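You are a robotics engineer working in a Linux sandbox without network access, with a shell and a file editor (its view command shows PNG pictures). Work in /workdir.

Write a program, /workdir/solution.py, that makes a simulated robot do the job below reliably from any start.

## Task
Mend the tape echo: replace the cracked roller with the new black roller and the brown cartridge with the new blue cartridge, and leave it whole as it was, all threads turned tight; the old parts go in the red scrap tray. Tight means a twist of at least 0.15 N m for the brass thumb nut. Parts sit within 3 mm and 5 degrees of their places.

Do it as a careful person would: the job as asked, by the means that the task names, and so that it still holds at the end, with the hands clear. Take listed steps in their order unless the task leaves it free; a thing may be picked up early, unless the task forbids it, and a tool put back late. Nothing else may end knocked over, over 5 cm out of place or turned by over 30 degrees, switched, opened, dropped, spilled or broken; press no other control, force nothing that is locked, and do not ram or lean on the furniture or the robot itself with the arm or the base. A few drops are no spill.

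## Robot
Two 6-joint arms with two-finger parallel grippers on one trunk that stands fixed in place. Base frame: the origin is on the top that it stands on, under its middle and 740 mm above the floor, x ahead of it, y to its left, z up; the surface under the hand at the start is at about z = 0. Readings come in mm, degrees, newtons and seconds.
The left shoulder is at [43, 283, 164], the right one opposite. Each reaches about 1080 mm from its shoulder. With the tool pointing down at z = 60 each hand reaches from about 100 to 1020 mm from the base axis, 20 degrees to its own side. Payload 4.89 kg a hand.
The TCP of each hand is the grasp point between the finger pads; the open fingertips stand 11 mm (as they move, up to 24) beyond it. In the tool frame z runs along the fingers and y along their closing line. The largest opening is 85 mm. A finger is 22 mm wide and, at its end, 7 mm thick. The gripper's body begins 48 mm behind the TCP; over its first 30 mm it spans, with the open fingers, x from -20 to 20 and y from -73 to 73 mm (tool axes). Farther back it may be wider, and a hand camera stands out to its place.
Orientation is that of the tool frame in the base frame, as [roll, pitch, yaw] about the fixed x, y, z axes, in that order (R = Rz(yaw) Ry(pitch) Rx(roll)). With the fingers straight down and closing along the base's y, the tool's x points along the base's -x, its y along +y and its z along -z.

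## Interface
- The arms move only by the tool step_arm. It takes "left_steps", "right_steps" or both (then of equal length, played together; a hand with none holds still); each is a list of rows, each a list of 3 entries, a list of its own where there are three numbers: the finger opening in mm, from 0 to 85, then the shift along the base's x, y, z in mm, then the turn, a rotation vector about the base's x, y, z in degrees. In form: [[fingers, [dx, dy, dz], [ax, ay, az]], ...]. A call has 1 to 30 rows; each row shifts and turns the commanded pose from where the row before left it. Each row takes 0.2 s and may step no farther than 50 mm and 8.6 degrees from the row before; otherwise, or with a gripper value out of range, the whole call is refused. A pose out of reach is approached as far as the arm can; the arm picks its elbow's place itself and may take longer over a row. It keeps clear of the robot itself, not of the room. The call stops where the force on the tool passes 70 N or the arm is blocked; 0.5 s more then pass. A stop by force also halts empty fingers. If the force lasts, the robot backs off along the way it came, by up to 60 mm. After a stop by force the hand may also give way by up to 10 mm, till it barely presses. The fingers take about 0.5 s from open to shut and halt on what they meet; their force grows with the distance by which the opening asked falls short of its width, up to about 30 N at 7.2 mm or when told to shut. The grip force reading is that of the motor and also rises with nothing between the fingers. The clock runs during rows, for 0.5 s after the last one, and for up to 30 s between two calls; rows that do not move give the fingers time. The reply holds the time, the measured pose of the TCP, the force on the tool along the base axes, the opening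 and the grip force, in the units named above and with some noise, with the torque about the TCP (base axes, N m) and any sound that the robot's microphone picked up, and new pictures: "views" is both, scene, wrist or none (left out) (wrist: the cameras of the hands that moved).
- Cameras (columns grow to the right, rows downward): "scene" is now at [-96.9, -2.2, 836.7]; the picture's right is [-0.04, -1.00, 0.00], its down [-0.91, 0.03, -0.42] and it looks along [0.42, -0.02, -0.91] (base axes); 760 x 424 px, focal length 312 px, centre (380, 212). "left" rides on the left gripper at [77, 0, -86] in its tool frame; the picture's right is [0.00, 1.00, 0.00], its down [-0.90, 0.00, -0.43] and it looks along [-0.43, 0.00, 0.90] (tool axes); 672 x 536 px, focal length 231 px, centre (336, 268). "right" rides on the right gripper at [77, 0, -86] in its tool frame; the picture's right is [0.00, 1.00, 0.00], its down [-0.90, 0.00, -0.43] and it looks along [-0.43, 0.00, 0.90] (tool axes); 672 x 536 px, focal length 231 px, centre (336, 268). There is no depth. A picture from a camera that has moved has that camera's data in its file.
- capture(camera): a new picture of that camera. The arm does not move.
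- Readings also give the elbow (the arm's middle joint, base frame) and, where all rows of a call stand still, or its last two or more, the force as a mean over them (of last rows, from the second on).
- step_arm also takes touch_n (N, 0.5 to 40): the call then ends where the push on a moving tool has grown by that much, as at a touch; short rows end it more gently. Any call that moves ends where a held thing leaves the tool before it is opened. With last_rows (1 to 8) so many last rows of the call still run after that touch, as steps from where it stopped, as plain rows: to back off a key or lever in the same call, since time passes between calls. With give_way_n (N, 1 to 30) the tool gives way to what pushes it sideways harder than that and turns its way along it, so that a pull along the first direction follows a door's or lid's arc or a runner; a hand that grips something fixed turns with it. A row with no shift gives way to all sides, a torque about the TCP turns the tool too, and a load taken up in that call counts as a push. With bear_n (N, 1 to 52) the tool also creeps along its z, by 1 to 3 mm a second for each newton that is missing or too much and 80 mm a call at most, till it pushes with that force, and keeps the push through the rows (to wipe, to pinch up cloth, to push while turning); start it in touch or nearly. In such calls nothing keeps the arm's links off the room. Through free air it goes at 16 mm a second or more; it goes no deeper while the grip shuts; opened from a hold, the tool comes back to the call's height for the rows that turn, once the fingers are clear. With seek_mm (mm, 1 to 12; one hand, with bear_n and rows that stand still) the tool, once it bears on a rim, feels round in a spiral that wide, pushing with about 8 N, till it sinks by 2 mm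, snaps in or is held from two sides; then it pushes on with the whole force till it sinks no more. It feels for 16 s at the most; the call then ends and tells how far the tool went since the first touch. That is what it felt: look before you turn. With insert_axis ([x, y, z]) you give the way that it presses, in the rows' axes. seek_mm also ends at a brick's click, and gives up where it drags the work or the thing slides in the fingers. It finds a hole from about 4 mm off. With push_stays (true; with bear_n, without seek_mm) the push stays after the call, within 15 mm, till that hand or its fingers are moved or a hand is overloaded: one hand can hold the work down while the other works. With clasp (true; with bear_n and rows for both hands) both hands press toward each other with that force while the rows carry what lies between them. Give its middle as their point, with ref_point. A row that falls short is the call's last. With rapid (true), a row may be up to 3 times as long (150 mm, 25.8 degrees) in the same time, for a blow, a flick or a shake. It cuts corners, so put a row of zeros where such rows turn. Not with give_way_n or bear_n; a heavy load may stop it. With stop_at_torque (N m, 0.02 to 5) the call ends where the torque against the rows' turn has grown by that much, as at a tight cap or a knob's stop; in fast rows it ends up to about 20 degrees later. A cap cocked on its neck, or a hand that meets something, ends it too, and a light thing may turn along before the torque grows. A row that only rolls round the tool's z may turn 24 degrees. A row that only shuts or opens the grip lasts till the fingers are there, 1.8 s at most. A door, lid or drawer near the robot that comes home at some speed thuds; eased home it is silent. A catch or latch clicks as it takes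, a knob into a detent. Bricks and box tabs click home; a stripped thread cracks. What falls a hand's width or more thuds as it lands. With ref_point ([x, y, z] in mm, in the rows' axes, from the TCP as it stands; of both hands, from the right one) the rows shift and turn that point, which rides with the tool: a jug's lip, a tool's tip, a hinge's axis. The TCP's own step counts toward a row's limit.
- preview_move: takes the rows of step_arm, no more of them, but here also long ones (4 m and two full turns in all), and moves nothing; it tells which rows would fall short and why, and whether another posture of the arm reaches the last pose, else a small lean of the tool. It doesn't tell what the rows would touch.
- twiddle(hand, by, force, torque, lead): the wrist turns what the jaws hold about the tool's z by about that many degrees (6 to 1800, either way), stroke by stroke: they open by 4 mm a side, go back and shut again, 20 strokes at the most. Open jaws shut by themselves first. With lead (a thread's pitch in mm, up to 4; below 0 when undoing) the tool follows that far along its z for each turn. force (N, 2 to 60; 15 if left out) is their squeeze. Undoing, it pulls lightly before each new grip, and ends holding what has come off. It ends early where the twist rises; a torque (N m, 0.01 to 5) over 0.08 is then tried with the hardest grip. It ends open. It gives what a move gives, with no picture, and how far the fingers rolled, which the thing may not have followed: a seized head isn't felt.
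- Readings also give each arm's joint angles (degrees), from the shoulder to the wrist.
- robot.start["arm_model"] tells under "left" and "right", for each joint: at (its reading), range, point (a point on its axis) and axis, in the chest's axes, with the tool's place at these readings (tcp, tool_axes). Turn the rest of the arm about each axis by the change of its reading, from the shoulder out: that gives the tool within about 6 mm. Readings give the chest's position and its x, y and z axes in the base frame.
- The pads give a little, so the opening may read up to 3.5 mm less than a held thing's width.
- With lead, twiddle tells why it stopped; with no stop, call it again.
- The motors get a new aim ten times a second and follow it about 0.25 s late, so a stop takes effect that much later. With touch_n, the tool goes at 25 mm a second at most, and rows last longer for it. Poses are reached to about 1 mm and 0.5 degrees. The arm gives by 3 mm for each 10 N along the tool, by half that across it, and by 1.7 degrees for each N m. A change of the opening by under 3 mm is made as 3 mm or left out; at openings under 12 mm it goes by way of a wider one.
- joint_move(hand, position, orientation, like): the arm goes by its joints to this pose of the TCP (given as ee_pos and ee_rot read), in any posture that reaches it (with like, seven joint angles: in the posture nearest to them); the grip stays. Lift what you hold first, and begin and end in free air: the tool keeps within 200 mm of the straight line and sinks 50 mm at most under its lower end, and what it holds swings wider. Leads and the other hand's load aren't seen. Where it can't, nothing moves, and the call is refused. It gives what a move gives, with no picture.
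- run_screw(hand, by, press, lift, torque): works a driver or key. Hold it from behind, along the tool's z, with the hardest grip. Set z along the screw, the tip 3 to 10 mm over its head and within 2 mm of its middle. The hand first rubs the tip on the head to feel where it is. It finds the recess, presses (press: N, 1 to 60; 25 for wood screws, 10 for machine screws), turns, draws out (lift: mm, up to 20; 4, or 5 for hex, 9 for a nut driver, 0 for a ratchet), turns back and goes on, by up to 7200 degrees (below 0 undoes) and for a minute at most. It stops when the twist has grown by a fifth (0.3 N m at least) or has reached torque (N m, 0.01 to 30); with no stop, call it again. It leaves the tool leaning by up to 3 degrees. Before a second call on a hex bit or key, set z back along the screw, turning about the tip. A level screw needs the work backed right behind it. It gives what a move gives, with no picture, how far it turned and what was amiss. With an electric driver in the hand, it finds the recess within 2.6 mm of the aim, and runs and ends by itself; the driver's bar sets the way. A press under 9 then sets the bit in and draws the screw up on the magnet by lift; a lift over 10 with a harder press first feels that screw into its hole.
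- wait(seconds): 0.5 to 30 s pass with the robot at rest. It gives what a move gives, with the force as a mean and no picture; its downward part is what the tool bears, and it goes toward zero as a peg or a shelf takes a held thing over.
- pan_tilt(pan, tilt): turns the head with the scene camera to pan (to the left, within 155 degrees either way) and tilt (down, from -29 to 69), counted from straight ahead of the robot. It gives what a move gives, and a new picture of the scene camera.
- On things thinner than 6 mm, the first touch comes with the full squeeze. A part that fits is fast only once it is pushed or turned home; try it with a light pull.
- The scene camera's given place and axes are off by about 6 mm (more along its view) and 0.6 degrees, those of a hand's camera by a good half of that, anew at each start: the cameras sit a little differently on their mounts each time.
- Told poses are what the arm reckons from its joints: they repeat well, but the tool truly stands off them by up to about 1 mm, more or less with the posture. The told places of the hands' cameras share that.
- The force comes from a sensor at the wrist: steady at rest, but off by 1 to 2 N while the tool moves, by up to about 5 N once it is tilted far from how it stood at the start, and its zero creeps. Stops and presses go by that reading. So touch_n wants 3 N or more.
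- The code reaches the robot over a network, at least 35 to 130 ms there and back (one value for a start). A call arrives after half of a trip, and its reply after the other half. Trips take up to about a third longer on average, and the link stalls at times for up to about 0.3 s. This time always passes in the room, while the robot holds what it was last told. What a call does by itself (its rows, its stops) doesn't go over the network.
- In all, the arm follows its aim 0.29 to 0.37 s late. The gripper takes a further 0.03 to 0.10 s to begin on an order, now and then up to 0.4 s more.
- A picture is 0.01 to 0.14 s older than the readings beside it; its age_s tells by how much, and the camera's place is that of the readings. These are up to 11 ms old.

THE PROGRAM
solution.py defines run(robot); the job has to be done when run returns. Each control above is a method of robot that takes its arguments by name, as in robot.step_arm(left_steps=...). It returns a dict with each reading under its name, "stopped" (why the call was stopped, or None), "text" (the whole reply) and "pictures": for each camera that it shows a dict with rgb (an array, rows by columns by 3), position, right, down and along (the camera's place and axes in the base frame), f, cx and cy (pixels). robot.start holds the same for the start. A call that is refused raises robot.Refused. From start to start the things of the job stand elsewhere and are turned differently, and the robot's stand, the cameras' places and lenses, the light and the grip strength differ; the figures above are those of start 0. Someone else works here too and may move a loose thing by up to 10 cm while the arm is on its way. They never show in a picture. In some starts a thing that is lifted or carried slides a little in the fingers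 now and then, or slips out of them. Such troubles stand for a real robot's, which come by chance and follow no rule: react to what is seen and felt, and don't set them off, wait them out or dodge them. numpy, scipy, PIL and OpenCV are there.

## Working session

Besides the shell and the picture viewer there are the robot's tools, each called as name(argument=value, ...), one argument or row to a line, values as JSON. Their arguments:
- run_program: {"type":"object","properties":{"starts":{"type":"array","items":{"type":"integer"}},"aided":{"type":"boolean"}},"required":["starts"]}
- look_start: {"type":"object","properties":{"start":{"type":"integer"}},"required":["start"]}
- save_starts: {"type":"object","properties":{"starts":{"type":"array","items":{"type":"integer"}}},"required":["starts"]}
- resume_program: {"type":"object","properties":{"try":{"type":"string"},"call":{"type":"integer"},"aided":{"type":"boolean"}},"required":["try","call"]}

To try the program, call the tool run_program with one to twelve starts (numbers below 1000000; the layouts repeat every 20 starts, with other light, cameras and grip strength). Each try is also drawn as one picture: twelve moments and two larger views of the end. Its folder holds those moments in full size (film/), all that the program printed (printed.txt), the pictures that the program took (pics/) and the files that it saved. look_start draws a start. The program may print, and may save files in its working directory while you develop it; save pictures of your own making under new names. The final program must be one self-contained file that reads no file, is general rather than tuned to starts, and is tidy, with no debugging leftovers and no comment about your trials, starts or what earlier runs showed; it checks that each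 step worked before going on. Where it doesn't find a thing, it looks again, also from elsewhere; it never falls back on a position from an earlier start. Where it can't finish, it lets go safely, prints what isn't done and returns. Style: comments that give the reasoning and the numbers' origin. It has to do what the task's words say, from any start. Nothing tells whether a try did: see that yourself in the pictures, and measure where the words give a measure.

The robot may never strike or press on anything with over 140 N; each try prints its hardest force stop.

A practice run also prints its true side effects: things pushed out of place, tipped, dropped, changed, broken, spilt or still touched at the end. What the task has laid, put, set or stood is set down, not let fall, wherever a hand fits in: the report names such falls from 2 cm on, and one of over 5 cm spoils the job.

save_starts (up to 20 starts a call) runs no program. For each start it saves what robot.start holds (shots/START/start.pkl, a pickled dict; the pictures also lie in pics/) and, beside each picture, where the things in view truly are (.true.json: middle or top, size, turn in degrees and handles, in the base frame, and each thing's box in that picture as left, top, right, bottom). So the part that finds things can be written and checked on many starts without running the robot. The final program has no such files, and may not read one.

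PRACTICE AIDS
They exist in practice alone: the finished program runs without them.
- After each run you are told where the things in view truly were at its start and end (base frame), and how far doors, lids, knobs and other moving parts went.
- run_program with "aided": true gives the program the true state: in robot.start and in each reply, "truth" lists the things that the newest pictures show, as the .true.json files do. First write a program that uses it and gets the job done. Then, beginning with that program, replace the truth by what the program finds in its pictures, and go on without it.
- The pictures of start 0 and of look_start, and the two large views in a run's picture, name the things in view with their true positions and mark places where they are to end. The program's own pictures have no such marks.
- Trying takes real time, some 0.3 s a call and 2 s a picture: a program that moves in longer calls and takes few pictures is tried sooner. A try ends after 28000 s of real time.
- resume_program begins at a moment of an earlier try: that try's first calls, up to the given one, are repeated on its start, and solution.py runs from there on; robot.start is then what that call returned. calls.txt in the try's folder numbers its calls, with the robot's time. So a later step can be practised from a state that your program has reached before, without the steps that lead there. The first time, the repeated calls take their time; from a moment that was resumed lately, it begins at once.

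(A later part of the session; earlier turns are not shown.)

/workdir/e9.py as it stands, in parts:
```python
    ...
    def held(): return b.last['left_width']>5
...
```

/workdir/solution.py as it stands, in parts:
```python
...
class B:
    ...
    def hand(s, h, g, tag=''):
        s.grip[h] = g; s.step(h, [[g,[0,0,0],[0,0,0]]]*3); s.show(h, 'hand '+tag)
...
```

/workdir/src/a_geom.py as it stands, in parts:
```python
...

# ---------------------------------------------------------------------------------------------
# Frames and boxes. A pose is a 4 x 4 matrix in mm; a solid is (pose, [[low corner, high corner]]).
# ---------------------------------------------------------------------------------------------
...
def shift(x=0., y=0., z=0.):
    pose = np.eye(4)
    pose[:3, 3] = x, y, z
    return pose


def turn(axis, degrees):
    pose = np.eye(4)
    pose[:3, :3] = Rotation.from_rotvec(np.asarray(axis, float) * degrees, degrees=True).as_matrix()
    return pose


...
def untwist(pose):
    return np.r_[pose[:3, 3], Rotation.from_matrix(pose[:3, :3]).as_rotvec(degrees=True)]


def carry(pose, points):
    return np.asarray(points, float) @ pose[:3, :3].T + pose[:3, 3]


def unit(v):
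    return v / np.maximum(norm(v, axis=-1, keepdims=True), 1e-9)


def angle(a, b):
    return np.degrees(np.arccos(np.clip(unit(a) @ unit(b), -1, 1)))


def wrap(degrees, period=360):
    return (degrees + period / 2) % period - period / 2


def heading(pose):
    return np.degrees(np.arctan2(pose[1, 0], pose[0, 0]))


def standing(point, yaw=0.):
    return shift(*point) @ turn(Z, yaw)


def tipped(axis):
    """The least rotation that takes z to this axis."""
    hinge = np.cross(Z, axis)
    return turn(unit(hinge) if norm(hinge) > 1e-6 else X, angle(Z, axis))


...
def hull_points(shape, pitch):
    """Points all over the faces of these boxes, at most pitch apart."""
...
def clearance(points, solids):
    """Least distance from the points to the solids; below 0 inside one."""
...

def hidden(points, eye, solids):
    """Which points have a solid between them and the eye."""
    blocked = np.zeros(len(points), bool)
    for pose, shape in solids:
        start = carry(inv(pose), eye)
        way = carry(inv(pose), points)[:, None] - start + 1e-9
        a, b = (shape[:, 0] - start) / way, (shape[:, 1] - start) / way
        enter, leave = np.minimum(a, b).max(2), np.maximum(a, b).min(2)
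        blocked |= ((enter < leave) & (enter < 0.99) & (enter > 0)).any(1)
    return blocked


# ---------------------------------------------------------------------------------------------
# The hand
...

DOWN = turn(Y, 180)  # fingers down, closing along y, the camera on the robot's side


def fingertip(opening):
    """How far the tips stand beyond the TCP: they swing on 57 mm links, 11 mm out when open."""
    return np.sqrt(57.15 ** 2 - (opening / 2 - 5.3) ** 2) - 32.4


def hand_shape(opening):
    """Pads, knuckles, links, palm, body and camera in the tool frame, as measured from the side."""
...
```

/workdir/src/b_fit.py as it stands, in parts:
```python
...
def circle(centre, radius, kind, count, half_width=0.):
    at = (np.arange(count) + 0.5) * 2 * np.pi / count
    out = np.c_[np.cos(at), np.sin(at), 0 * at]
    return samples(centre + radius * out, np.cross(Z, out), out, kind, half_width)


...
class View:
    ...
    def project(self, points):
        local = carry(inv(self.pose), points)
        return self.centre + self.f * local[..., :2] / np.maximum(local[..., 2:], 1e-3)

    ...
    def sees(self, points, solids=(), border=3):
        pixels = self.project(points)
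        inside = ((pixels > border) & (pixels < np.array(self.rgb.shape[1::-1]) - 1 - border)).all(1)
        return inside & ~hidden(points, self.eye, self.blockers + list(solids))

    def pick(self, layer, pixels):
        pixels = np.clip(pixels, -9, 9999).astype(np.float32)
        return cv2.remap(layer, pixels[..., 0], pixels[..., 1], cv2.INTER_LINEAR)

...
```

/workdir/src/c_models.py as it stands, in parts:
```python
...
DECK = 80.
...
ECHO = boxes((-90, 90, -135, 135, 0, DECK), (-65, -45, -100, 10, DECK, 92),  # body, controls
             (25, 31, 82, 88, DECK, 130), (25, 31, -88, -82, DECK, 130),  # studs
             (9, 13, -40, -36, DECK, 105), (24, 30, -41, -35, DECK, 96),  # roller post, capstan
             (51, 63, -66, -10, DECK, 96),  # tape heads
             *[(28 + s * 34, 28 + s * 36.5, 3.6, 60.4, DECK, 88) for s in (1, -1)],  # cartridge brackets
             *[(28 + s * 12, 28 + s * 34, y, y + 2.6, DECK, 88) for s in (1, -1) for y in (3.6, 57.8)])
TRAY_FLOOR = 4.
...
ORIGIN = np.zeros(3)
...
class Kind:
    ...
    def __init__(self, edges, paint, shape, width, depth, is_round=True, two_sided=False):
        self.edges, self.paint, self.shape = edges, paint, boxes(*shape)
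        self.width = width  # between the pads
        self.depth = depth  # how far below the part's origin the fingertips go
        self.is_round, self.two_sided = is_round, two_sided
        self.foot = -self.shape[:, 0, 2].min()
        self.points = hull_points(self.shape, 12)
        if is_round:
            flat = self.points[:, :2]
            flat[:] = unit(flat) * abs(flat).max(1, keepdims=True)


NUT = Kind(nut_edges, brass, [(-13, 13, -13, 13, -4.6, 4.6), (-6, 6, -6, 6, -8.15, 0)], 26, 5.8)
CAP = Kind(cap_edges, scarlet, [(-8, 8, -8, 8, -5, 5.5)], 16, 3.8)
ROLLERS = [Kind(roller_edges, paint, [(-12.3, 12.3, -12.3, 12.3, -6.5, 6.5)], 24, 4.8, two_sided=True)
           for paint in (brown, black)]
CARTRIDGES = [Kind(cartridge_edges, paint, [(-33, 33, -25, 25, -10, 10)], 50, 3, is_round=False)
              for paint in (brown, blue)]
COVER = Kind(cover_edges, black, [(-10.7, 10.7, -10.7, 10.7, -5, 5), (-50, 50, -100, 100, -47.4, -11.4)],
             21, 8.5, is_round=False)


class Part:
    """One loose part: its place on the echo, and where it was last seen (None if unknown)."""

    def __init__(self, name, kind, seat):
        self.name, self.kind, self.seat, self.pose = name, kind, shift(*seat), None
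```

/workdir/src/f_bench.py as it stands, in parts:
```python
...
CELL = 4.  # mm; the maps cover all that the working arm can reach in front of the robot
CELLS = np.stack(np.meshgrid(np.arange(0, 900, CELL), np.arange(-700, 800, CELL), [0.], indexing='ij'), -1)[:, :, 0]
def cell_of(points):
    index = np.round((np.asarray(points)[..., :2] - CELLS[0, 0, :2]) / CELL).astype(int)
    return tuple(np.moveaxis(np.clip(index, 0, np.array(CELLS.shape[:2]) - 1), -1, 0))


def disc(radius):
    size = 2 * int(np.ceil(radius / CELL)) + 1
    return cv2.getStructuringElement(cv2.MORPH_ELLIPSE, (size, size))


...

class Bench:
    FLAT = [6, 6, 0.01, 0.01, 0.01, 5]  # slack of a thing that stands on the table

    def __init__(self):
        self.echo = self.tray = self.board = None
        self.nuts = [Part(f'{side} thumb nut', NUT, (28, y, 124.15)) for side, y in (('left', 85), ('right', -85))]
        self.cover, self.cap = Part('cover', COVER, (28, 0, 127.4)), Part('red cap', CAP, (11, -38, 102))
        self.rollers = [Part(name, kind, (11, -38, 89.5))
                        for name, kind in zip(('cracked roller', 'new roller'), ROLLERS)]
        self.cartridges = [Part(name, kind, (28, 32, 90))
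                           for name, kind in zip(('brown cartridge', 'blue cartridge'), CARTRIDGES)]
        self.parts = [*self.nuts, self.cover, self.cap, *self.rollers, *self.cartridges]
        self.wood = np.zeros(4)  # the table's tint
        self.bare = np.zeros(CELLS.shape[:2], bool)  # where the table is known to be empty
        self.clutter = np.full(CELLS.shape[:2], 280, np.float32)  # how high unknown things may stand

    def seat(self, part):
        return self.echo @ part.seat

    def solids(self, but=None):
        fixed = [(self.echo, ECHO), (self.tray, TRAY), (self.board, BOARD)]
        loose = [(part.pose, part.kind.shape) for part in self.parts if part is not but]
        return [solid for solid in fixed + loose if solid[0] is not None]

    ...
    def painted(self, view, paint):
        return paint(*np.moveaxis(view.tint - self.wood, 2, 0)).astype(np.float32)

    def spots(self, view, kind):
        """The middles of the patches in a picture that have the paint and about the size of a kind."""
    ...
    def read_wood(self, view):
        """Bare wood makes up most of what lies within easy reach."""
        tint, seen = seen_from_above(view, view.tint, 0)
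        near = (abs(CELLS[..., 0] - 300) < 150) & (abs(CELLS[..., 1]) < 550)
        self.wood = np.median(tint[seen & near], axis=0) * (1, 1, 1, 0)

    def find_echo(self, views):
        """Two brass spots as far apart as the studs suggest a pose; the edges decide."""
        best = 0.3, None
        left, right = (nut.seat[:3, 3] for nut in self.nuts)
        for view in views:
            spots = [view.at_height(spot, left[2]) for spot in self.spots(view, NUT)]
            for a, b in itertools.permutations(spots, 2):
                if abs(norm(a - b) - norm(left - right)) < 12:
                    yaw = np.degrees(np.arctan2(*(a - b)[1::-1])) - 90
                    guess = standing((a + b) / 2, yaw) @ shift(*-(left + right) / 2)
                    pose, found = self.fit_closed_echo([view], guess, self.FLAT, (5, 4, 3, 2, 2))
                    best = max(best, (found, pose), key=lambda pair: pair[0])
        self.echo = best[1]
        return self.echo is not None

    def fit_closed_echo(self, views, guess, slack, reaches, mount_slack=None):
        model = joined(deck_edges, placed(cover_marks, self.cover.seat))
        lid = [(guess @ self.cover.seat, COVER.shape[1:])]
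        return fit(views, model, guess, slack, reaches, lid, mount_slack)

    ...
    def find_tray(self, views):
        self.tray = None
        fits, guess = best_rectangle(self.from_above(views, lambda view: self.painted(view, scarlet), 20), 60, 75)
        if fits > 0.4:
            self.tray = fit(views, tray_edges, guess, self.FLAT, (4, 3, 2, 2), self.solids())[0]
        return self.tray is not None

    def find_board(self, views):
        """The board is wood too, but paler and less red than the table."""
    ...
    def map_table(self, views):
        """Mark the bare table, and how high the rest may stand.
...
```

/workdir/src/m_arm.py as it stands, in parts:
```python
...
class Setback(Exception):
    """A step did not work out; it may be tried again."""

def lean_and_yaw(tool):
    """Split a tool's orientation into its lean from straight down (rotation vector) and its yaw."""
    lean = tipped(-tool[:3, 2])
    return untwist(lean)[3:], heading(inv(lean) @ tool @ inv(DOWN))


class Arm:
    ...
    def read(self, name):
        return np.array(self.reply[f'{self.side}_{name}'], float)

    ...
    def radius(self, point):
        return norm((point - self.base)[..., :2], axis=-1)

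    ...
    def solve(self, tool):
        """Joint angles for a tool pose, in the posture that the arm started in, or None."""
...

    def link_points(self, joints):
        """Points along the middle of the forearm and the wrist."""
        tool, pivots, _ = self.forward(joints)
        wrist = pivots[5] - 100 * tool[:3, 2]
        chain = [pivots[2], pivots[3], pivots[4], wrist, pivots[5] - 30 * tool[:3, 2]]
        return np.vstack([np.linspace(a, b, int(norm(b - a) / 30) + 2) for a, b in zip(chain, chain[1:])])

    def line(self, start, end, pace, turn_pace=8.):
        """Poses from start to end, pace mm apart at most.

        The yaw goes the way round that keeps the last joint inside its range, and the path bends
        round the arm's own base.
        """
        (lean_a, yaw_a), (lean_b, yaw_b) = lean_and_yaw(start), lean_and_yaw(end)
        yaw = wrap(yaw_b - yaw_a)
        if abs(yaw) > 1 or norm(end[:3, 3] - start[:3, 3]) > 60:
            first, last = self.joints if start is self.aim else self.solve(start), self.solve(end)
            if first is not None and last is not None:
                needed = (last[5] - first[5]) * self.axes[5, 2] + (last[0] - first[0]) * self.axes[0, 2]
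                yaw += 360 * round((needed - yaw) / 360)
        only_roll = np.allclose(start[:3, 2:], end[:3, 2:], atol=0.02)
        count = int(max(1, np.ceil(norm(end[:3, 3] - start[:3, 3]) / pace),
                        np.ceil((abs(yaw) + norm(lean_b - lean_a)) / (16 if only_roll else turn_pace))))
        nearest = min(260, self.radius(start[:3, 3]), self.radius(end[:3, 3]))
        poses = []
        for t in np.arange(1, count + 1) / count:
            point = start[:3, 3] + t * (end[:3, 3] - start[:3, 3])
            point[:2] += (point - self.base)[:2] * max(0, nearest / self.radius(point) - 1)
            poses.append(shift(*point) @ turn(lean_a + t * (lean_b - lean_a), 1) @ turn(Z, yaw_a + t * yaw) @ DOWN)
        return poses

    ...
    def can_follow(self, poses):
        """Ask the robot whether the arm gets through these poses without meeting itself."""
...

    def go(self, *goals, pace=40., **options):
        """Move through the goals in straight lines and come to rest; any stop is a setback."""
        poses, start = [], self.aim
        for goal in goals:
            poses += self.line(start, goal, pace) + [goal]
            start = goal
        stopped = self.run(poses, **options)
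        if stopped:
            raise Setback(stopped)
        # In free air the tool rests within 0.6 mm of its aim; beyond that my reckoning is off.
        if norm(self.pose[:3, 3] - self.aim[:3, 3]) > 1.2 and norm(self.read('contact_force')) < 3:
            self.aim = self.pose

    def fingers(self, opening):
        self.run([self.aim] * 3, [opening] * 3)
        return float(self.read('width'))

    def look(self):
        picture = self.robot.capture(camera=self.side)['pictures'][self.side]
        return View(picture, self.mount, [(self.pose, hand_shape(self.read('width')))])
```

```bash
cd /workdir && python3 - <<'E'
p='/workdir/src/a_geom.py'; s=open(p).read()
old=s[s.index('def hidden('):s.index('# ---------------------------------------------------------------------------------------------\n# The hand')]
new='''def hidden(points, eye, solids):
    """Which points have a solid between them and the eye."""
    blocked = np.zeros(len(points), bool)
    for pose, shape in solids:
        start = (eye - pose[:3, 3]) @ pose[:3, :3]
        pace = 1 / (pose[:3, :3].T @ (points - eye).T + 1e-9)
        a, b = (pace * (shape[:, side, :, None] - start[:, None]) for side in (0, 1))
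        enter, leave = np.minimum(a, b).max(1), np.maximum(a, b).min(1)
        blocked |= ((enter < leave) & (enter < 0.99) & (enter > 0)).any(0)
    return blocked


'''
s=s.replace(old,new)
s=s.replace('''DOWN = turn(Y, 180)  # fingers down, closing along y, the camera on the robot's side
''','''DOWN = turn(Y, 180)  # fingers down, closing along y, the camera on the robot's side
CAMERA = np.array([77., 0, -86])
''')
open(p,'w').write(s)

p='/workdir/src/m_arm.py'; s=open(p).read()
s=s.replace('''    def link_points(self, joints):''','''    def posture(self, tool):
        """As solve, but None also where the hand or the wrist would come too near the arm's own base."""
        if self.radius(tool[:3, 3]) < 170 or self.radius(carry(tool, -220 * Z)) < 250:
            return None
        return self.solve(tool)

    def link_points(self, joints):''')
s=s.replace('def line(self, start, end, pace, turn_pace=8.):','def line(self, start, end, pace, turn_pace=8., berth=260.):')
s=s.replace('''        round the arm's own base.
''','''        round the arm's own base at the distance berth.
''')
s=s.replace('nearest = min(260, ','nearest = min(berth, ')
open(p,'w').write(s)
E
cat > src/g_spot.py <<'E'

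    def likeness(self, views, part, pose, found):
        """How well a fitted pose explains the pictures: its edges, and its paint inside them."""
        kind, shares = part.kind, []
        core = carry(pose, 0.6 * kind.points[norm(kind.points, axis=1) < kind.width])
        for view in views:
            seen = core[view.sees(core, self.solids(part))]
            if len(seen):
                shares += list(view.pick(self.painted(view, kind.paint), view.project(seen)[None])[0])
        return found * min(1, 0.4 + 2 * np.mean(shares)) if shares else 0.

    def refit(self, views, part, guess, slack, reaches=(5, 4, 3, 2, 2, 1.5)):
        pose, found = fit(views, part.kind.edges, guess, slack, reaches, self.solids(part))
        return self.likeness(views, part, pose, found), pose

    def suspects(self, views, part, near):
        """Points where the rays to a patch of the part's paint meet from two pictures, nearest first."""
        rays = [[(view.eye, view.ray(spot)) for spot in self.spots(view, part.kind)] for view in views]
        others, found = self.solids(part), []
        for first, second in itertools.combinations(rays, 2):
            for (a, u), (b, v) in itertools.product(first, second):
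                s, t = np.linalg.lstsq(np.c_[u, -v], b - a, rcond=None)[0]
                point, miss = (a + s * u + b + t * v) / 2, norm(a + s * u - b - t * v)
                if miss < 3 + s / 40 and -s / 20 < point[2] < 190 and self.clutter[cell_of(point)] < 100:
                    if all(norm(point - other) > 15 for other in found) and clearance([point], others) > 1:
                        found.append(point)
        return sorted(found, key=lambda point: norm((point - near)[:2]))

    def identify(self, views, part, guess):
        """The best pose of a part near the guess, and its likeness: as guessed, or lying any way."""
        best = self.refit(views, part, guess, FREE)
        if best[0] > CERTAIN:
            return best
        for point in self.suspects(views, part, guess[:3, 3])[:3]:
            for attitude in part.kind.attitudes():
                best = max(best, self.refit(views, part, shift(*point) @ attitude, FREE), key=lambda pair: pair[0])
                if best[0] > CERTAIN:
                    return best
        return best
E
python3 - <<'E'
p='/workdir/src/c_models.py'; s=open(p).read()
s=s.replace('''            flat[:] = unit(flat) * abs(flat).max(1, keepdims=True)
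''','''            flat[:] = unit(flat) * abs(flat).max(1, keepdims=True)

    def attitudes(self):
        """Ways to lie from which an edge fit reaches any other, the likely ones first."""
        if self.is_round:
            leaning = [turn(Z, yaw) @ turn(Y, tilt) for tilt in (35, 90) for yaw in range(0, 360, 45)]
            return [np.eye(4), turn(Y, 180)] + leaning
        faces = np.eye(4), turn(Y, 180), turn(X, 90), turn(Y, 90)
        return [turn(Z, yaw) @ face for face in faces for yaw in range(0, 180, 15)]

    def grip(self, spin=0., pitch=0., depth=None, side=0.):
        """The tool's pose in the part's frame; without pitch it comes straight from above."""
        reach = fingertip(self.span(spin)) - (self.depth if depth is None else depth)
        return turn(Z, spin) @ turn(Y, pitch) @ shift(side, 0, reach) @ DOWN

    def span(self, spin):
        """The width between the pads; only a cartridge is wider one way than the other."""
        return 2 * self.shape[0, 1, 0] if abs(wrap(spin, 180)) > 45 else self.width
''')
s=s.replace('''class Part:''','''class Part:''')
open(p,'w').write(s)
p='/workdir/src/f_bench.py'; s=open(p).read()
s=s.replace('''class Bench:
    FLAT = [6, 6, 0.01, 0.01, 0.01, 5]  # slack of a thing that stands on the table

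''','''FLAT = [6, 6, 0.01, 0.01, 0.01, 5]  # slack of a thing that stands on the table
FREE = [5, 5, 5, 12, 12, 10]  # of a part that may lie any way
CERTAIN, LIKELY = 0.75, 0.5  # likenesses


class Bench:
''').replace('self.FLAT','FLAT')
open(p,'w').write(s)
E
cat > src/n_hand.py <<'E'


# ---------------------------------------------------------------------------------------------
# The working hand: getting about, finding a part, taking it and setting it down
# ---------------------------------------------------------------------------------------------

def tilt(pose):
    return angle(pose[:3, 2], Z)


def raised(pose, by):
    return shift(z=by) @ pose


class Hand:
    HOVER = 40  # mm back along the tool from where it grips

    def __init__(self, robot):
        self.robot, self.arm, self.bench = robot, Arm(robot, 'left'), Bench()
        self.held = None  # the part between the fingers
        self.hold = np.eye(4)  # its pose in the tool frame

    # ----- getting about

    def bulk(self, opening=None):
        """Points all over the hand and what it holds, in the tool frame."""
        points = hull_points(hand_shape(self.arm.read('width') if opening is None else opening), 11)
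        return np.vstack([points, carry(self.hold, self.held.kind.points)]) if self.held else points

    def ceiling(self):
        """A map of the height that is safe to pass at.

        A load goes low, so that it would not fall far; the empty hand keeps well clear. Both pass
        over a part (21 mm at most) that someone may have moved.
        """
        heights = cv2.dilate(self.bench.heights(self.held), disc(18))
        return np.maximum(heights, 20) + (12 if self.held else 22)

    @staticmethod
    def rise_needed(tool, bulk, ceiling):
        points = carry(tool, bulk)
        return (ceiling[cell_of(points)] - points[:, 2]).max()

    def route(self, goal, opening=None):
        """Poses that take the tool up, over all that is in the way, and down to the goal."""
        start, ceiling = self.arm.aim, self.ceiling()
        bulk = np.vstack([self.bulk(), self.bulk(opening)])
        berth = 340 if self.held is self.bench.cover else 260
        poses = np.array([start] + self.arm.line(start, goal, 10, 4, berth))
        if self.held:
            poses[:, 2, 3] = min(start[2, 3], goal[2, 3])
        lowest = poses[:, 2, 3] + [max(0, self.rise_needed(pose, bulk, ceiling)) for pose in poses]
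        lowest[0] = max(lowest[0], start[2, 3])
        # Ramps in place of steps, as the arm lags and would cut corners.
        steps = [untwist(inv(a) @ b)[3:] for a, b in zip(poses, poses[1:])]
        along = np.r_[0, np.cumsum(norm(np.diff(poses[:, :2, 3], axis=0), axis=1) + norm(steps, axis=1))]
        poses[:, 2, 3] = (lowest - 1.5 * abs(along - along[:, None])).max(1)
        pace = 28 if self.held else 45
        path = self.arm.line(start, poses[0], pace) + [poses[0]] if poses[0, 2, 3] > start[2, 3] + 1 else [poses[0]]
        for pose, following in zip(poses[1:], poses[2:]):
            step = untwist(inv(path[-1]) @ following)
            if norm(step[:3]) > pace or norm(step[3:]) > 8.3:
                path.append(pose)
        path += [poses[-1]] * 2
        return path + self.arm.line(poses[-1], goal, pace) + [goal] if poses[-1, 2, 3] > goal[2, 3] + 0.1 else path

    def travel(self, goal, opening=None):
        """Go to the goal. The fingers change their opening only once they have risen clear."""
        path = self.route(goal, opening)
        rising = sum(norm(pose[:2, 3] - path[0][:2, 3]) < 0.5 for pose in path[:len(path) // 2])
        later = self.arm.grip if opening is None else opening
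        self.arm.follow(path, [self.arm.grip] * rising + [later] * (len(path) - rising))

    def has_room(self, tool, openings, part, margin):
        """Whether the hand and the arm fit in at this pose, with the part itself left out."""
        points = carry(tool, np.vstack([hull_points(hand_shape(opening), 7) for opening in openings]))
        if points[:, 2].min() < min(margin, 0.8) or (self.bench.clutter[cell_of(points)] > points[:, 2] + 25).any():
            return False
        if clearance(points, self.bench.solids(part)) < margin:
            return False
        joints = self.arm.posture(tool)
        if joints is None:
            return False
        links, heights = self.arm.link_points(joints), cv2.dilate(self.bench.heights(part), disc(Arm.LINK_RADIUS))
        return (links[:, 2] - heights[cell_of(links)]).min() > Arm.LINK_RADIUS

    def feel(self, goal, force=5.):
        """Go straight to the goal, or as far as a touch. Returns the distance that was left.

        The force reading is noisy in motion, so a touch counts only if it is still there at rest.
        """
        way, before = unit(goal[:3, 3] - self.arm.aim[:3, 3]), self.arm.read('contact_force')
        for _ in range(4):
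            stopped = self.arm.run(self.arm.line(self.arm.aim, goal, 4), touch_n=force)
            if stopped and 'force on the tool changed' not in stopped:
                raise Setback(stopped)
            if not stopped or (before - self.arm.read('contact_force')) @ way > 1.5:
                break
        return (goal[:3, 3] - self.arm.pose[:3, 3]) @ way

    # ----- finding a part

    def viewpoints(self, point, part, height):
        """Two tool poses from which the camera sees a point from near by and from different sides."""
        ceiling, bulk, options = self.ceiling(), self.bulk(85), []
        ring = point + circle(ORIGIN, part.kind.width / 2, ANY, 8)[:, :3]
        now = lean_and_yaw(self.arm.aim)[1]
        for yaw, ahead in itertools.product(range(-180, 180, 30), (0, 70)):
            tool = standing(point, yaw) @ shift(ahead, 0, height + ahead) @ DOWN
            tool = raised(tool, max(0, self.rise_needed(tool, bulk, ceiling)))
            eye = carry(tool, CAMERA)
            unseen = hidden(ring, eye, self.bench.solids(part) + [(tool, hand_shape(85))]).mean()
            options.append((norm(eye - point) + 300 * unseen + 0.15 * abs(wrap(yaw - now)) + 0.2 * abs(yaw), eye, tool))
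        chosen = []
        for _, eye, tool in sorted(options, key=lambda option: option[0]):
            if all(norm(eye - carry(other, CAMERA)) > 70 for other in chosen) and self.arm.posture(tool) is not None:
                chosen.append(tool)
            if len(chosen) == 2:
                break
        return chosen

    def look_from(self, tool):
        self.travel(tool, None if self.held else 85)
        return self.arm.look()

    def inspect(self, part, guess):
        """Look closely for a part round the guess. Returns whether its pose is now known."""
        for _ in range(3):
            height = 90 if part.kind is COVER else 65
            views = [self.look_from(tool) for tool in self.viewpoints(guess[:3, 3], part, height)]
            if len(views) < 2:
                return False
            likeness, pose = self.bench.identify(views, part, guess)
            note('inspect', part.name, likeness, pose)
            if likeness < LIKELY:
                return False
            if norm(pose[:3, 3] - guess[:3, 3]) < 35:
                part.pose = self.straightened(views, part, pose)
                return True
            guess = pose
        return False

    def straightened(self, views, part, pose):
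        """Turn a two-sided part's frame right way up; one that seems nearly level lies flat."""
        if part.kind.two_sided and tilt(pose) > 90:
            pose = pose @ turn(X, 180)
        if tilt(pose) < 5:
            level = standing(pose[:3, 3], heading(pose))
            return self.bench.refit(views, part, level, [3, 3, 3, 0.01, 0.01, 3], (2, 1.5, 1.5))[1]
        return pose

    def overview(self, height):
        """Pictures of all that the arm can reach."""
        places = [(430, 400), (430, 80), (400, -230)] if height > 400 else [
            (380, 560), (470, 300), (300, 150), (440, 0), (300, -150), (400, -330)]
        return [self.look_from(shift(x, y, height) @ DOWN) for x, y in places]

    def locate(self, part):
        """Find a part: where it was last, else wherever its paint shows from higher up."""
        last, part.pose = part.pose, None
        if last is not None and self.inspect(part, last):
            return
        near = self.bench.echo if last is None else last
        for height in (520, 300):
            for point in self.bench.suspects(self.overview(height), part, near[:3, 3])[:5]:
                if self.inspect(part, shift(*point[:2], max(point[2], 5))):
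                    return
        part.pose = last
        raise Lost(f'the {part.name} is not to be seen')

    def confirm(self, part):
        """Make sure with one more picture that a part still lies as found."""
        likeness, pose = self.bench.refit([self.arm.look()], part, part.pose, [2, 2, 0.05, 0.1, 0.1, 2], (3, 2, 1.5))
        note('confirm', part.name, likeness, pose)
        if likeness < 0.4:
            raise Setback(f'the {part.name} has moved')
        part.pose = pose

    # ----- taking a part

    def grip_at(self, part, grip, width):
        """The opening with which the hand gets to this grip, and the tool's pose, or None."""
        for spare, lift in itertools.product((14, 9), (0, 1, 2)):
            tool = part.pose @ grip @ shift(z=-lift)
            if self.has_room(tool, (width, width + spare), part, 0.8):
                hover = tool @ shift(z=-self.HOVER)
                if not self.has_room(hover, (width + spare,), part, 3):
                    return None
                reachable = self.arm.can_follow(self.route(hover, width + spare) + [tool])
                return (grip @ shift(z=-lift), width, width + spare) if reachable else None
        return None

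    def working_grip(self, part):
        """A grip from straight above on a part that stands upright, or None."""
        if tilt(part.pose) > 5:
            return None
        kind, yaw = part.kind, heading(part.pose)
        wanted = heading(self.bench.echo) - yaw if kind.is_round else 0 if abs(yaw) < 90 else 180
        for spin in sorted(range(-180, 180, 15 if kind.is_round else 180), key=abs):
            found = self.grip_at(part, kind.grip(wanted + spin), kind.width)
            if found:
                return found
        return None

    def righting_grip(self, part):
        """The grip that brings a part nearest to upright when it is set down again, or None.

        The hand may lean by 50 degrees to take and by 30 to set down, so a part on its side needs
        one such move and one that lies upside down needs two.
        """
        kind, options = part.kind, []
        spins = range(0, 360, 15 if kind.is_round or kind is COVER else 90)
        for spin, pitch in itertools.product(spins, range(-180, 180, 10)):
            tool = part.pose @ kind.grip(spin, pitch)
            lean, askew = angle(tool[:3, 2], -Z), abs(90 - angle(tool[:3, 1], Z))
            if lean < 52:
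                cost = lean + askew + abs(pitch) + 3 * max(0, abs(pitch) - 30) + 0.05 * abs(lean_and_yaw(tool)[1])
                options.append((cost, spin, pitch, lean))
        for _, spin, pitch, lean in sorted(options)[:150]:
            low_side = np.sign((part.pose @ kind.grip(spin, pitch) @ DOWN)[2, 0])
            for depth, side in ((None, 0), (kind.depth - 2, 3), (1, 5), (1, 7)):
                found = self.grip_at(part, kind.grip(spin, pitch, depth, low_side * side), kind.span(spin))
                if found:
                    return found
        return None

    def grasp(self, part, grip, width, opening):
        """Close the fingers on a part, looking at it twice more on the way."""
        self.travel(part.pose @ grip @ shift(z=-self.HOVER), opening)
        self.confirm(part)
        self.arm.go(part.pose @ grip @ shift(z=-self.HOVER + 8))
        short = self.feel(part.pose @ grip, 6)
        if short > 3.5:
            raise Setback(f'the fingers met something above the {part.name}')
        if short > 0.9:
            self.arm.go(self.arm.pose @ shift(z=-1.5))
        self.confirm(part)
        self.close_on(part, width)

    def close_on(self, part, width):
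        if not -4.5 < self.arm.fingers(0) - width < 3.5:
            self.arm.fingers(min(85, width + 14))
            raise Setback(f'the fingers missed the {part.name}')
        # The pads centre the part and square it up; its frame is spun to face the hand.
        hold = inv(self.arm.pose) @ part.pose
        spin = heading(inv(hold) @ inv(DOWN)) if tilt(part.pose) < 60 else 0
        hold = hold @ turn(Z, spin if part.kind.is_round else 180 * round(spin / 180))
        hold[1, 3] = 0
        self.held, self.hold = part, hold

    def draw(self, distance, force=25.):
        """Lift the held part slowly along its own axis, off whatever it sits on or in."""
        axis = (self.arm.aim @ self.hold)[:3, 2] if tilt(self.arm.aim @ self.hold) < 5 else Z
        if self.feel(shift(*distance * axis) @ self.arm.aim, force) > 4:
            raise Setback(f'the {self.held.name} is stuck')

    def check_hold(self, view):
        """Measure how the held part sits: it can slide along the pads, and swivel between them."""
        part, tool = self.held, self.arm.pose
        results = []
        for swivel in (0, -12, 12):
            guess = tool @ shift(*self.hold[:3, 3]) @ turn(Y, swivel) @ shift(*-self.hold[:3, 3]) @ self.hold
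            spin = 3 if part.kind is COVER else 0.3
            results.append(fit([view], part.kind.edges, guess, [3, 0.5, 2, 0.5, 8, spin], (4, 3, 2, 2, 1.5, 1.5)))
        pose, found = max(results, key=lambda result: result[1] + 0.05 * (result is results[0]))
        note('hold', part.name, found, pose, untwist(inv(tool @ self.hold) @ pose))
        if found > 0.4:
            self.hold = inv(tool) @ pose

    # ----- setting a part down

    def landing(self, room, level, margin):
        """The tool's pose that sets the held part down, near by, on a map of the free room round each cell."""
        part, here = self.held, self.arm.pose @ self.hold
        lean = -untwist(tipped((DOWN @ self.hold)[:3, 2]))[3:]
        attitude = turn(lean * min(1, 30 / max(norm(lean), 1e-6)), 1) @ DOWN
        attitude = shift(*-(attitude @ self.hold)[:3, 3] * (1, 1, 0)) @ attitude
        attitude = raised(attitude, level - carry(attitude, self.bulk())[:, 2].min())
        load = carry(attitude @ self.hold, part.kind.points)
        width, now = self.arm.read('width'), lean_and_yaw(self.arm.aim)[1]
        places = CELLS[::2, ::2][room[::2, ::2] > margin + part.kind.width / 2]
        options = []
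        for yaw in range(-180, 180, 15):
            outline = cv2.convexHull(carry(turn(Z, yaw), load)[:, :2].astype(np.float32))[:, 0]
            outline = np.vstack([t * outline + (1 - t) * np.roll(outline, 1, 0) for t in np.arange(0, 1, 0.125)])
            free = room[cell_of(places[:, None, :2] + outline)].min(1)
            cost = norm((places - here[:3, 3])[:, :2], axis=1) + 0.4 * abs(wrap(yaw - now)) + 0.4 * abs(yaw)
            cost -= 3 * np.minimum(free, 2 * margin)
            options += [(c, yaw, tuple(place)) for c, place in zip(cost[free > margin], places[free > margin])]
        for _, yaw, place in sorted(options)[:3000:3]:
            tool = standing(place, yaw) @ attitude
            if self.has_room(raised(tool, 5), (width + 16,), part, 3) and self.arm.can_follow(self.route(tool)):
                return tool
        return None

    def set_down(self, tool):
        """Lower the held part till it is felt to stand, and let go."""
        self.travel(raised(tool, 16))
        short = self.feel(raised(tool, -6), 4)
        if short > 6 + 12:
            raise Setback(f'something is in the way of the {self.held.name}')
        self.let_go()

    def let_go(self):
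        part = self.held
        part.pose = self.arm.pose @ self.hold
        self.held = None
        self.arm.fingers(min(85, round(float(self.arm.read('width'))) + 12))
        self.arm.go(self.arm.aim @ shift(z=-self.HOVER), pace=15)

    def park(self):
        """Set the held part down on the bare table, with room for the fingers round it."""
        bench, is_cover = self.bench, self.held.kind is COVER
        empty = bench.bare & (bench.heights(self.held) == 0) & (CELLS[..., 0] > 130)
        empty &= (self.arm.radius(CELLS) > 225) & (norm(CELLS - self.arm.base * (1, -1, 1), axis=2) > 225)
        room = cv2.distanceTransform(empty.astype(np.uint8), cv2.DIST_L2, 5) * CELL
        for margin in (14, 6) if is_cover else (35, 20):
            tool = self.landing(room, 0, margin)
            if tool is not None:
                return self.set_down(tool)
        raise Setback(f'there is no room for the {self.held.name}')

    def take(self, part):
        """Get a part into the working grip, first moving it if it lies badly."""
        for _ in range(5):
            self.locate(part)
            grip = self.working_grip(part)
            if grip:
                return self.grasp(part, *grip)
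            grip = self.righting_grip(part)
            if not grip:
                raise Setback(f'the fingers cannot get at the {part.name}')
            self.grasp(part, *grip)
            self.draw(15)
            self.park()
        raise Setback(f'the {part.name} does not stay upright')
E
python3 - <<'E'
p='/workdir/src/m_arm.py'; s=open(p).read()
old=s[s.index('    def go(self'):s.index('    def fingers(')]
new='''    def follow(self, poses, grips=None):
        """Follow poses through free air; any stop is a setback."""
        stopped = self.run(poses, grips)
        if stopped:
            raise Setback(stopped)
        # In free air the tool rests within 0.6 mm of its aim; beyond that my reckoning is off.
        if norm(self.pose[:3, 3] - self.aim[:3, 3]) > 1.2 and norm(self.read('contact_force')) < 3:
            self.aim = self.pose

    def go(self, goal, pace=40.):
        self.follow(self.line(self.aim, goal, pace) + [goal])

'''
s=s.replace(old,new)
s=s.replace('''def lean_and_yaw''','''class Lost(Setback):
    """A part was looked for everywhere and not found."""


def lean_and_yaw''',1)
open(p,'w').write(s)
E
cat > src/p_job.py <<'E'


# ---------------------------------------------------------------------------------------------
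# The job
# ---------------------------------------------------------------------------------------------

class Mender(Hand):
    PITCH = 0.8  # of the studs' thread, mm
    STROKE = 320  # degrees that the wrist rolls between two grips on a nut
    TIGHT = 0.25  # N m: well over the 0.15 asked for, well under what would hurt the thread

    # ----- getting ready

    def survey(self):
        """Clear the idle arm away, and find the echo, the tray, the board and the free table."""
        arm, bench, idle = self.arm, self.bench, Arm(self.robot, 'right')
        for limb in (idle, arm):
            limb.go(raised(limb.aim, 470 - limb.aim[2, 3]))
        idle.go(shift(330, -620, 500) @ DOWN)
        views = self.overview(520)
        bench.read_wood(views[1])
        if not bench.find_echo(views) and not bench.find_echo(self.overview(400)):
            raise Lost('the tape echo is not to be seen')
        for part in (bench.cover, *bench.nuts):
            part.pose = bench.seat(part)
        bench.map_table(views)
        self.calibrate()
        for view in views:
            view.pose = view.told @ arm.mount
        bench.find_tray(views)
        bench.find_board(views)
        for part in (bench.cartridges[1], bench.rollers[1]):
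            for point in bench.suspects(views, part, bench.echo[:3, 3])[:1]:
                self.inspect(part, shift(*point[:2], max(point[2], 10)))
        bench.map_table(views)

    def calibrate(self):
        """Measure the camera's seat on the hand, and the echo's pose, from pictures all round it."""
        bench, views = self.bench, []
        for x, y, z, yaw, pitch in ((10, -30, 215, -90, 0), (50, 0, 240, 0, 0), (-10, 0, 205, 0, -20),
                                    (70, 0, 205, 0, 20), (20, 0, 185, 0, 0), (10, 30, 215, 90, 0)):
            tool = bench.echo @ standing((x, y, z), yaw) @ turn(Y, pitch) @ DOWN
            views.append(self.look_from(raised(tool, max(0, self.rise_needed(tool, self.bulk(), self.ceiling())))))
        echo, found = bench.fit_closed_echo(views, bench.echo, [6, 6, 1, 0.01, 0.01, 2],
                                            (12, 10, 8, 6, 4, 3, 2, 2, 1.5, 1.5), [4, 4, 4, 1, 1, 1])
        note('calibrate', 'echo', found, echo, untwist(inv(views[0].told) @ views[0].pose))
        if found < 0.6:
            raise Setback('the tape echo does not match its pictures')
        bench.echo, self.arm.mount = echo, inv(views[0].told) @ views[0].pose
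        for part in (bench.cover, *bench.nuts, bench.cap, bench.rollers[0], bench.cartridges[0]):
            part.pose = bench.seat(part)

    def check_echo(self, view):
        """The echo may slide a little when it is worked on."""
        bench = self.bench
        load = [(self.arm.pose @ self.hold, self.held.kind.shape)] if self.held else []
        others = [(part.pose, part.kind.shape) for part in bench.parts if part.pose is not None and part is not self.held]
        echo, found = fit([view], deck_edges, bench.echo, [3, 3, 0.01, 0.01, 0.01, 1.5], (6, 4, 3, 2, 1.5), load + others)
        note('echo', 'echo', found, echo, untwist(inv(bench.echo) @ echo))
        if found > 0.5:
            for part in bench.parts:
                if part.pose is not None and self.offset(part)[0] < 4:
                    part.pose = echo @ inv(bench.echo) @ part.pose
            bench.echo = echo

    def offset(self, part):
        """How far a part lies from its seat: sideways, upward and in degrees."""
        off = inv(self.bench.seat(part)) @ part.pose
        spin = 0 if part.kind.is_round else abs(wrap(heading(off), 180))
        return norm(off[:2, 3]), off[2, 3], max(tilt(off), spin)

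    def attempt(self, step, part):
        """Do a step, and begin it afresh after a setback."""
        for _ in range(7):
            try:
                return step(part)
            except Lost:
                raise
            except Setback as setback:
                print(f'{part.name}: {setback}; trying again')
                self.recover()
        raise Setback(f'the {part.name} could not be handled')

    def recover(self):
        """Get back to an empty hand in free air."""
        if self.held and self.arm.read('width') > self.held.kind.width - 6:
            try:
                self.draw(10)
                return self.park()
            except Setback:
                pass
        if self.held:
            self.held.pose = self.arm.pose @ self.hold
            self.held.pose[2, 3] = self.bench.heights(self.held)[cell_of(self.held.pose[:3, 3])] + self.held.kind.foot
            self.held = None
            self.arm.fingers(min(85, round(float(self.arm.read('width'))) + 12))
        self.arm.run(self.arm.line(self.arm.aim, self.arm.aim @ shift(z=-30), 10))

    # ----- the nuts

    def grip_for_strokes(self, nut, way):
        """Grip a nut on its stud with the wrist at the start of a stroke; way is 1 to undo, -1 to do up."""
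        nut.pose = standing(nut.pose[:3, 3], heading(self.bench.echo))
        roll = self.arm.solve(nut.pose @ NUT.grip())[5] * self.arm.axes[5, 2]
        self.grasp(nut, NUT.grip(-way * self.STROKE / 2 - roll), NUT.width, 38)

    def stroke(self, way, **options):
        """Roll the wrist through one stroke, following the thread."""
        start, shares = self.arm.aim, np.arange(1, 15) / 14
        return self.arm.run([raised(start, way * share * self.PITCH * self.STROKE / 360)
                             @ turn(Z, -way * share * self.STROKE) for share in shares], **options)

    def swing_back(self, way):
        """Open, roll back to the start of a stroke, and close. Returns the force reading while open."""
        start = self.arm.aim
        back = [start @ turn(Z, way * share * self.STROKE) for share in np.arange(1, 15) / 14]
        self.arm.follow([start] + back + back[-1:] * 2, [36] * 17)
        return self.arm.read('contact_force')

    def unscrew(self, nut):
        """Turn a nut till a light pull finds it free, and lift it off its stud."""
        self.grip_for_strokes(nut, 1)
        at_rest = None
        for _ in range(14):
            if self.stroke(1):
                raise Setback('the nut could not be turned')
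            if at_rest is not None:
                gripped = self.arm.aim
                self.arm.follow([raised(gripped, 2)] * 4)
                if (at_rest - self.arm.read('contact_force'))[2] < 2.5:
                    return self.draw(20, 12)
                self.arm.run([gripped])
            nut.pose, self.held = self.arm.aim @ self.hold, None
            at_rest = self.swing_back(1)
            self.close_on(nut, NUT.width)
        raise Setback('the nut does not come free')

    def on_stud(self, nut):
        aside, up, askew = self.offset(nut)
        return aside < 3.5 and up < 12 and askew < 15

    def remove_nut(self, nut):
        self.locate(nut)
        if self.on_stud(nut):
            self.unscrew(nut)
        elif self.on_table(nut):
            return
        else:
            self.take(nut)
            self.draw(20)
        self.park()
        self.locate(nut)

    def fit_nut(self, nut):
        """Start a nut on its stud, run it down and tighten it."""
        self.locate(nut)
        if not self.on_stud(nut):
            self.take(nut, found=True)
            self.draw(15)
            self.insert(nut, 14, 5.5, 6)
            self.let_go()
            self.locate(nut)
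            if not self.on_stud(nut):
                raise Setback('the nut is not on its stud')
        self.grip_for_strokes(nut, -1)
        for _ in range(12):
            if self.stroke(-1, stop_at_torque=0.1):
                break
            nut.pose, self.held = self.arm.aim @ self.hold, None
            self.swing_back(-1)
            self.close_on(nut, NUT.width)
        nut.pose, self.held = self.arm.aim @ self.hold, None
        self.arm.fingers(36)
        self.arm.go(self.bench.seat(nut) @ NUT.grip())
        for _ in range(3):
            stopped = self.arm.twiddle(by=200, force=30, torque=self.TIGHT, lead=self.PITCH)
            if 'rose to the torque asked' in stopped:
                break
        else:
            raise Setback('the nut does not get tight')
        self.arm.fingers(38)
        self.verify_seated(nut, 1.5)

    # ----- the other parts

    def on_table(self, part):
        """Whether a part lies on the table, clear of the echo."""
        points = carry(part.pose, part.kind.points)
        return points[:, 2].min() < 12 and clearance(points, [(self.bench.echo, ECHO)]) > 3

    def lift_out(self, part, found=False):
        """Take a part, and draw it clear of any post, stud or bracket."""
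        self.take(part, found)
        on_echo = part.pose[2, 3] > DECK
        self.draw(52 if on_echo and part.kind is COVER else 24 if on_echo else 15, 40 if part.kind is CAP else 20)

    def remove(self, part):
        self.locate(part)
        if not self.on_table(part):
            self.lift_out(part, found=True)
            self.park()
            self.locate(part)

    def in_tray(self, part):
        points = carry(inv(self.bench.tray) @ part.pose, part.kind.points)
        return (abs(points[:, :2]) < (59, 74)).all() and points[:, 2].min() < 12

    def look_at_tray(self):
        bench = self.bench
        if bench.tray is not None:
            tool = shift(*bench.tray[:2, 3] + (10, 0), 150) @ DOWN
            view = self.look_from(raised(tool, max(0, self.rise_needed(tool, self.bulk(), self.ceiling()))))
            if bench.find_tray([view]):
                return
        if not bench.find_tray(self.overview(520)):
            raise Lost('the scrap tray is not to be seen')

    def scrap(self, part):
        """Lay an old part in the tray: the roller at one end, so that the cartridge has room too."""
        bench = self.bench
        self.locate(part)
        if not self.in_tray(part):
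            self.lift_out(part, found=True)
            self.look_at_tray()
            local = carry(inv(bench.tray), CELLS)
            empty = (abs(local[..., :2]) < (56, 71)).all(2) & (bench.heights(part) <= TRAY_FLOOR)
            if part.kind.is_round:
                empty &= local[..., 1] * np.sign(carry(inv(bench.tray), bench.echo[:3, 3])[1]) > 10
            tool = self.landing(cv2.distanceTransform(empty.astype(np.uint8), cv2.DIST_L2, 5) * CELL, TRAY_FLOOR, 6)
            if tool is None:
                raise Setback('there is no room in the tray')
            self.set_down(tool)
            self.look_at_tray()
            self.locate(part)
            if not self.in_tray(part):
                raise Setback('it is not in the tray')

    def insert(self, part, entry, rest, force):
        """Lower the held part to its seat; it can meet a rim from entry mm above, and ends at rest mm."""
        arm, bench = self.arm, self.bench
        self.travel(raised(bench.seat(part) @ inv(self.hold), entry + 12))
        view = arm.look()
        self.check_hold(view)
        self.check_echo(view)
        goal = bench.seat(part) @ inv(self.hold)
        if angle(goal[:3, 2], -Z) > 16 or abs(self.hold[0, 3]) > 9:
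            raise Setback('it has shifted too far in the fingers')
        arm.go(raised(goal, entry + 5))
        short = self.feel(raised(goal, rest - 3), 4)
        note('insert', part.name, short - 3, arm.pose @ self.hold)
        if short > 3 + 2.5:
            stopped = arm.run([arm.aim] * 3, bear_n=force, seek_mm=4, insert_axis=[0, 0, -1])
            short = (arm.pose[2, 3] - goal[2, 3]) - rest + 3
            note('seek', part.name, short - 3, arm.pose @ self.hold)
            if short > 3 + 3 or 'left the tool' in (stopped or ''):
                raise Setback('it does not go in')

    def is_seated(self, part, height):
        aside, up, askew = self.offset(part)
        return aside < 2.2 and abs(up) < height and askew < 3.5

    def verify_seated(self, part, height):
        self.locate(part)
        note('seated', part.name, 0, part.pose, self.offset(part))
        if not self.is_seated(part, height):
            raise Setback('it does not sit in its place')

    def install(self, part):
        self.locate(part)
        if not self.is_seated(part, 2):
            self.lift_out(part, found=True)
            self.insert(part, 17 if part.kind is COVER else 22 if part.kind.is_round else 8, 0, 6)
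            self.let_go()
            self.verify_seated(part, 2)

    def fit_cap(self, cap):
        """Start the cap on the post, then press it home with the shut fingertips."""
        self.locate(cap)
        aside, up, askew = self.offset(cap)
        if aside > 2.5 or up > 5 or askew > 10:
            self.lift_out(cap, found=True)
            self.insert(cap, 8, 2.3, 8)
            self.let_go()
        top = self.bench.seat(cap) @ shift(z=CAP.shape[0, 1, 2] + fingertip(0)) @ DOWN
        self.travel(raised(top, 15), 0)
        short = self.feel(raised(top, -18), 40)
        note('press', cap.name, short, self.arm.pose)
        self.arm.go(raised(top, 25), pace=10)
        self.verify_seated(cap, 1.5)

    # ----- all of it

    def steps(self):
        bench = self.bench
        (old_roller, new_roller), (old_cartridge, new_cartridge) = bench.rollers, bench.cartridges
        return [*((f'take off the {nut.name}', self.remove_nut, nut) for nut in bench.nuts),
                ('take off the cover', self.remove, bench.cover),
                ('pull off the red cap', self.remove, bench.cap),
                ('scrap the cracked roller', self.scrap, old_roller),
                ('fit the new roller', self.install, new_roller),
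                ('click on the red cap', self.fit_cap, bench.cap),
                ('scrap the brown cartridge', self.scrap, old_cartridge),
                ('fit the blue cartridge', self.install, new_cartridge),
                ('put on the cover', self.install, bench.cover),
                *((f'tighten the {nut.name}', self.fit_nut, nut) for nut in bench.nuts)]

    def withdraw(self):
        self.recover()
        self.arm.run(self.arm.line(self.arm.aim, raised(self.arm.aim, max(0, 380 - self.arm.aim[2, 3])), 40))


def run(robot):
    mender = Mender(robot)
    to_do = mender.steps()
    try:
        mender.survey()
        while to_do:
            _, step, part = to_do[0]
            mender.attempt(step, part)
            note('done', to_do[0][0])
            to_do.pop(0)
        print('The tape echo is mended, and the old parts are in the tray.')
    except (Setback, robot.Refused) as setback:
        print(f'Stopped: {setback}. Not done: ' + '; '.join(name for name, _, _ in to_do) + '.')
    mender.withdraw()
E
python3 - <<'E'
p='/workdir/src/n_hand.py'; s=open(p).read()
s=s.replace('''    def take(self, part):
        """Get a part into the working grip, first moving it if it lies badly."""
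        for _ in range(5):
            self.locate(part)
            grip''','''    def take(self, part):
        """Get a part that has just been located into the working grip; if it lies badly, move it first."""
        for _ in range(5):
            grip''').replace('''            self.park()
        raise Setback(f'the {part.name} does not stay''','''            self.park()
            self.locate(part)
        raise Setback(f'the {part.name} does not stay''')
open(p,'w').write(s)
p='/workdir/src/p_job.py'; s=open(p).read()
s=s.replace(', found=True)',')').replace('part, found=False)','part)').replace('self.take(part, found)','self.take(part)')
open(p,'w').write(s)
p='/workdir/src/m_arm.py'; s=open(p).read()
s=s.replace('''    def look(self):''','''    def twiddle(self, **options):
        self.reply = self.robot.twiddle(hand=self.side, **options)
        self.aim, self.grip = self.pose, min(85., round(float(self.read('width'))))
        return self.reply['text']

    def look(self):''')
open(p,'w').write(s)
E
cat src/g_spot.py >> src/f_bench.py; rm src/g_spot.py
cat > src/z_dev.py <<'E'


# ======== development only ========
import pickle, time, traceback, builtins
np.set_printoptions(precision=2, suppress=True, linewidth=200)
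_S = dict(log=None, robot=None)
def _say(*a): builtins.print(*a, file=_S['log'], flush=True)
def print(*a):
    _say('PRINT', *a)
    if not _S.get('quiet'): builtins.print(*a)
def note(tag, name, score=None, pose=None, *more):
    r = _S['robot']; s = ''
    if pose is not None:
        s = '%s tilt %.1f yaw %.1f' % (pose[:3, 3].round(1), tilt(pose), heading(pose))
        key = {'echo': 'green tape', 'red cap': 'roller cap', 'new roller': 'black roller'}.get(name, name.split()[-1] if 'nut' in name else name)
        ts = [t for t in (r.truth or []) if key in t['name'] and 'centre' in t]
        if ts:
            off = {'nut': -1.6, 'cover': -20.4, 'green tape': 65, 'roller cap': .5}.get(key, 0)
            c = carry(pose, off * Z); t = min(ts, key=lambda t: norm(t['centre'] - c))
            s += ' | err %s t%s y%s' % ((c - t['centre']).round(1), t['tilt'], t['yaw'])
    _say('  *', r.n, tag, name, '' if score is None else '%.2f' % score, s, *[np.round(m, 2) for m in more])
class _Rec:
    def __init__(s, robot):
        s.r = robot; s.start = robot.start; s.Refused = robot.Refused; s.n = 0; s.truth = robot.start.get('truth'); s.f = open('rec.pkl', 'wb') if not hasattr(robot, 'replay') else None
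        s.keep('start', {}, robot.start)
    def keep(s, name, k, r):
        if s.f:
            r = dict(r); r['pictures'] = {c: {a: b for a, b in p.items() if a != 'rgb'} for c, p in (r.get('pictures') or {}).items()}
            pickle.dump((name, k, r), s.f); s.f.flush()
    def __getattr__(s, name):
        def call(**k):
            s.n += 1
            try: r = getattr(s.r, name)(**k)
            except s.Refused as e:
                _say(s.n, name, 'REFUSED', e); s.keep(name, k, {'refused': str(e)}); raise
            s.keep(name, k, r)
            if name == 'capture': s.truth = r.get('truth')
            elif name == 'preview_move':
                if 'fall short' in r['text']: _say(s.n, 'preview', r['text'][:200].replace('\n', ' '))
            else:
                h = 'right' if 'right_steps' in k or k.get('hand') == 'right' else 'left'
                ex = [x[:110] for x in r['text'].split('\n') if not x.startswith(('left_', 'right_', 'time_s', 'chest', 'head pan', 'left joints', 'right joints', 'stopped in', 'left elbow', 'right elbow'))]
                _say(s.n, 't%.0f' % r['time_s'], name[:4], len(k.get(h + '_steps', ())), *['%s=%s' % (a, b) for a, b in k.items() if 'steps' not in a], r[h + '_ee_pos'], r[h + '_ee_rot'], 'F', r[h + '_contact_force'], 'w', r[h + '_width'], (r['stopped'] or '')[:90], *ex)
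            return r
        return call
_run = run
def run(robot):
    _S['log'] = _S['log'] or open('log.txt', 'w'); _S['robot'] = _Rec(robot); t = time.process_time()
    try: _run(_S['robot'])
    except Exception: print(traceback.format_exc()[-900:])
    _say('cpu', time.process_time() - t)
E
cat > build.sh <<'E'
#!/bin/bash
# build.sh [final | extra.py]
cd /workdir
if [ "$1" = final ]; then cat src/[a-y]_*.py | grep -v '^ *note(' > solution.py; else cat src/[a-z]_*.py $1 > solution.py; fi
python3 -m py_compile solution.py && wc -l solution.py
E
chmod +x build.sh; ./build.sh; python3 -m pyflakes solution.py 2>&1 | head
```

```text
1590 solution.py
python3.13: No module named pyflakes
```

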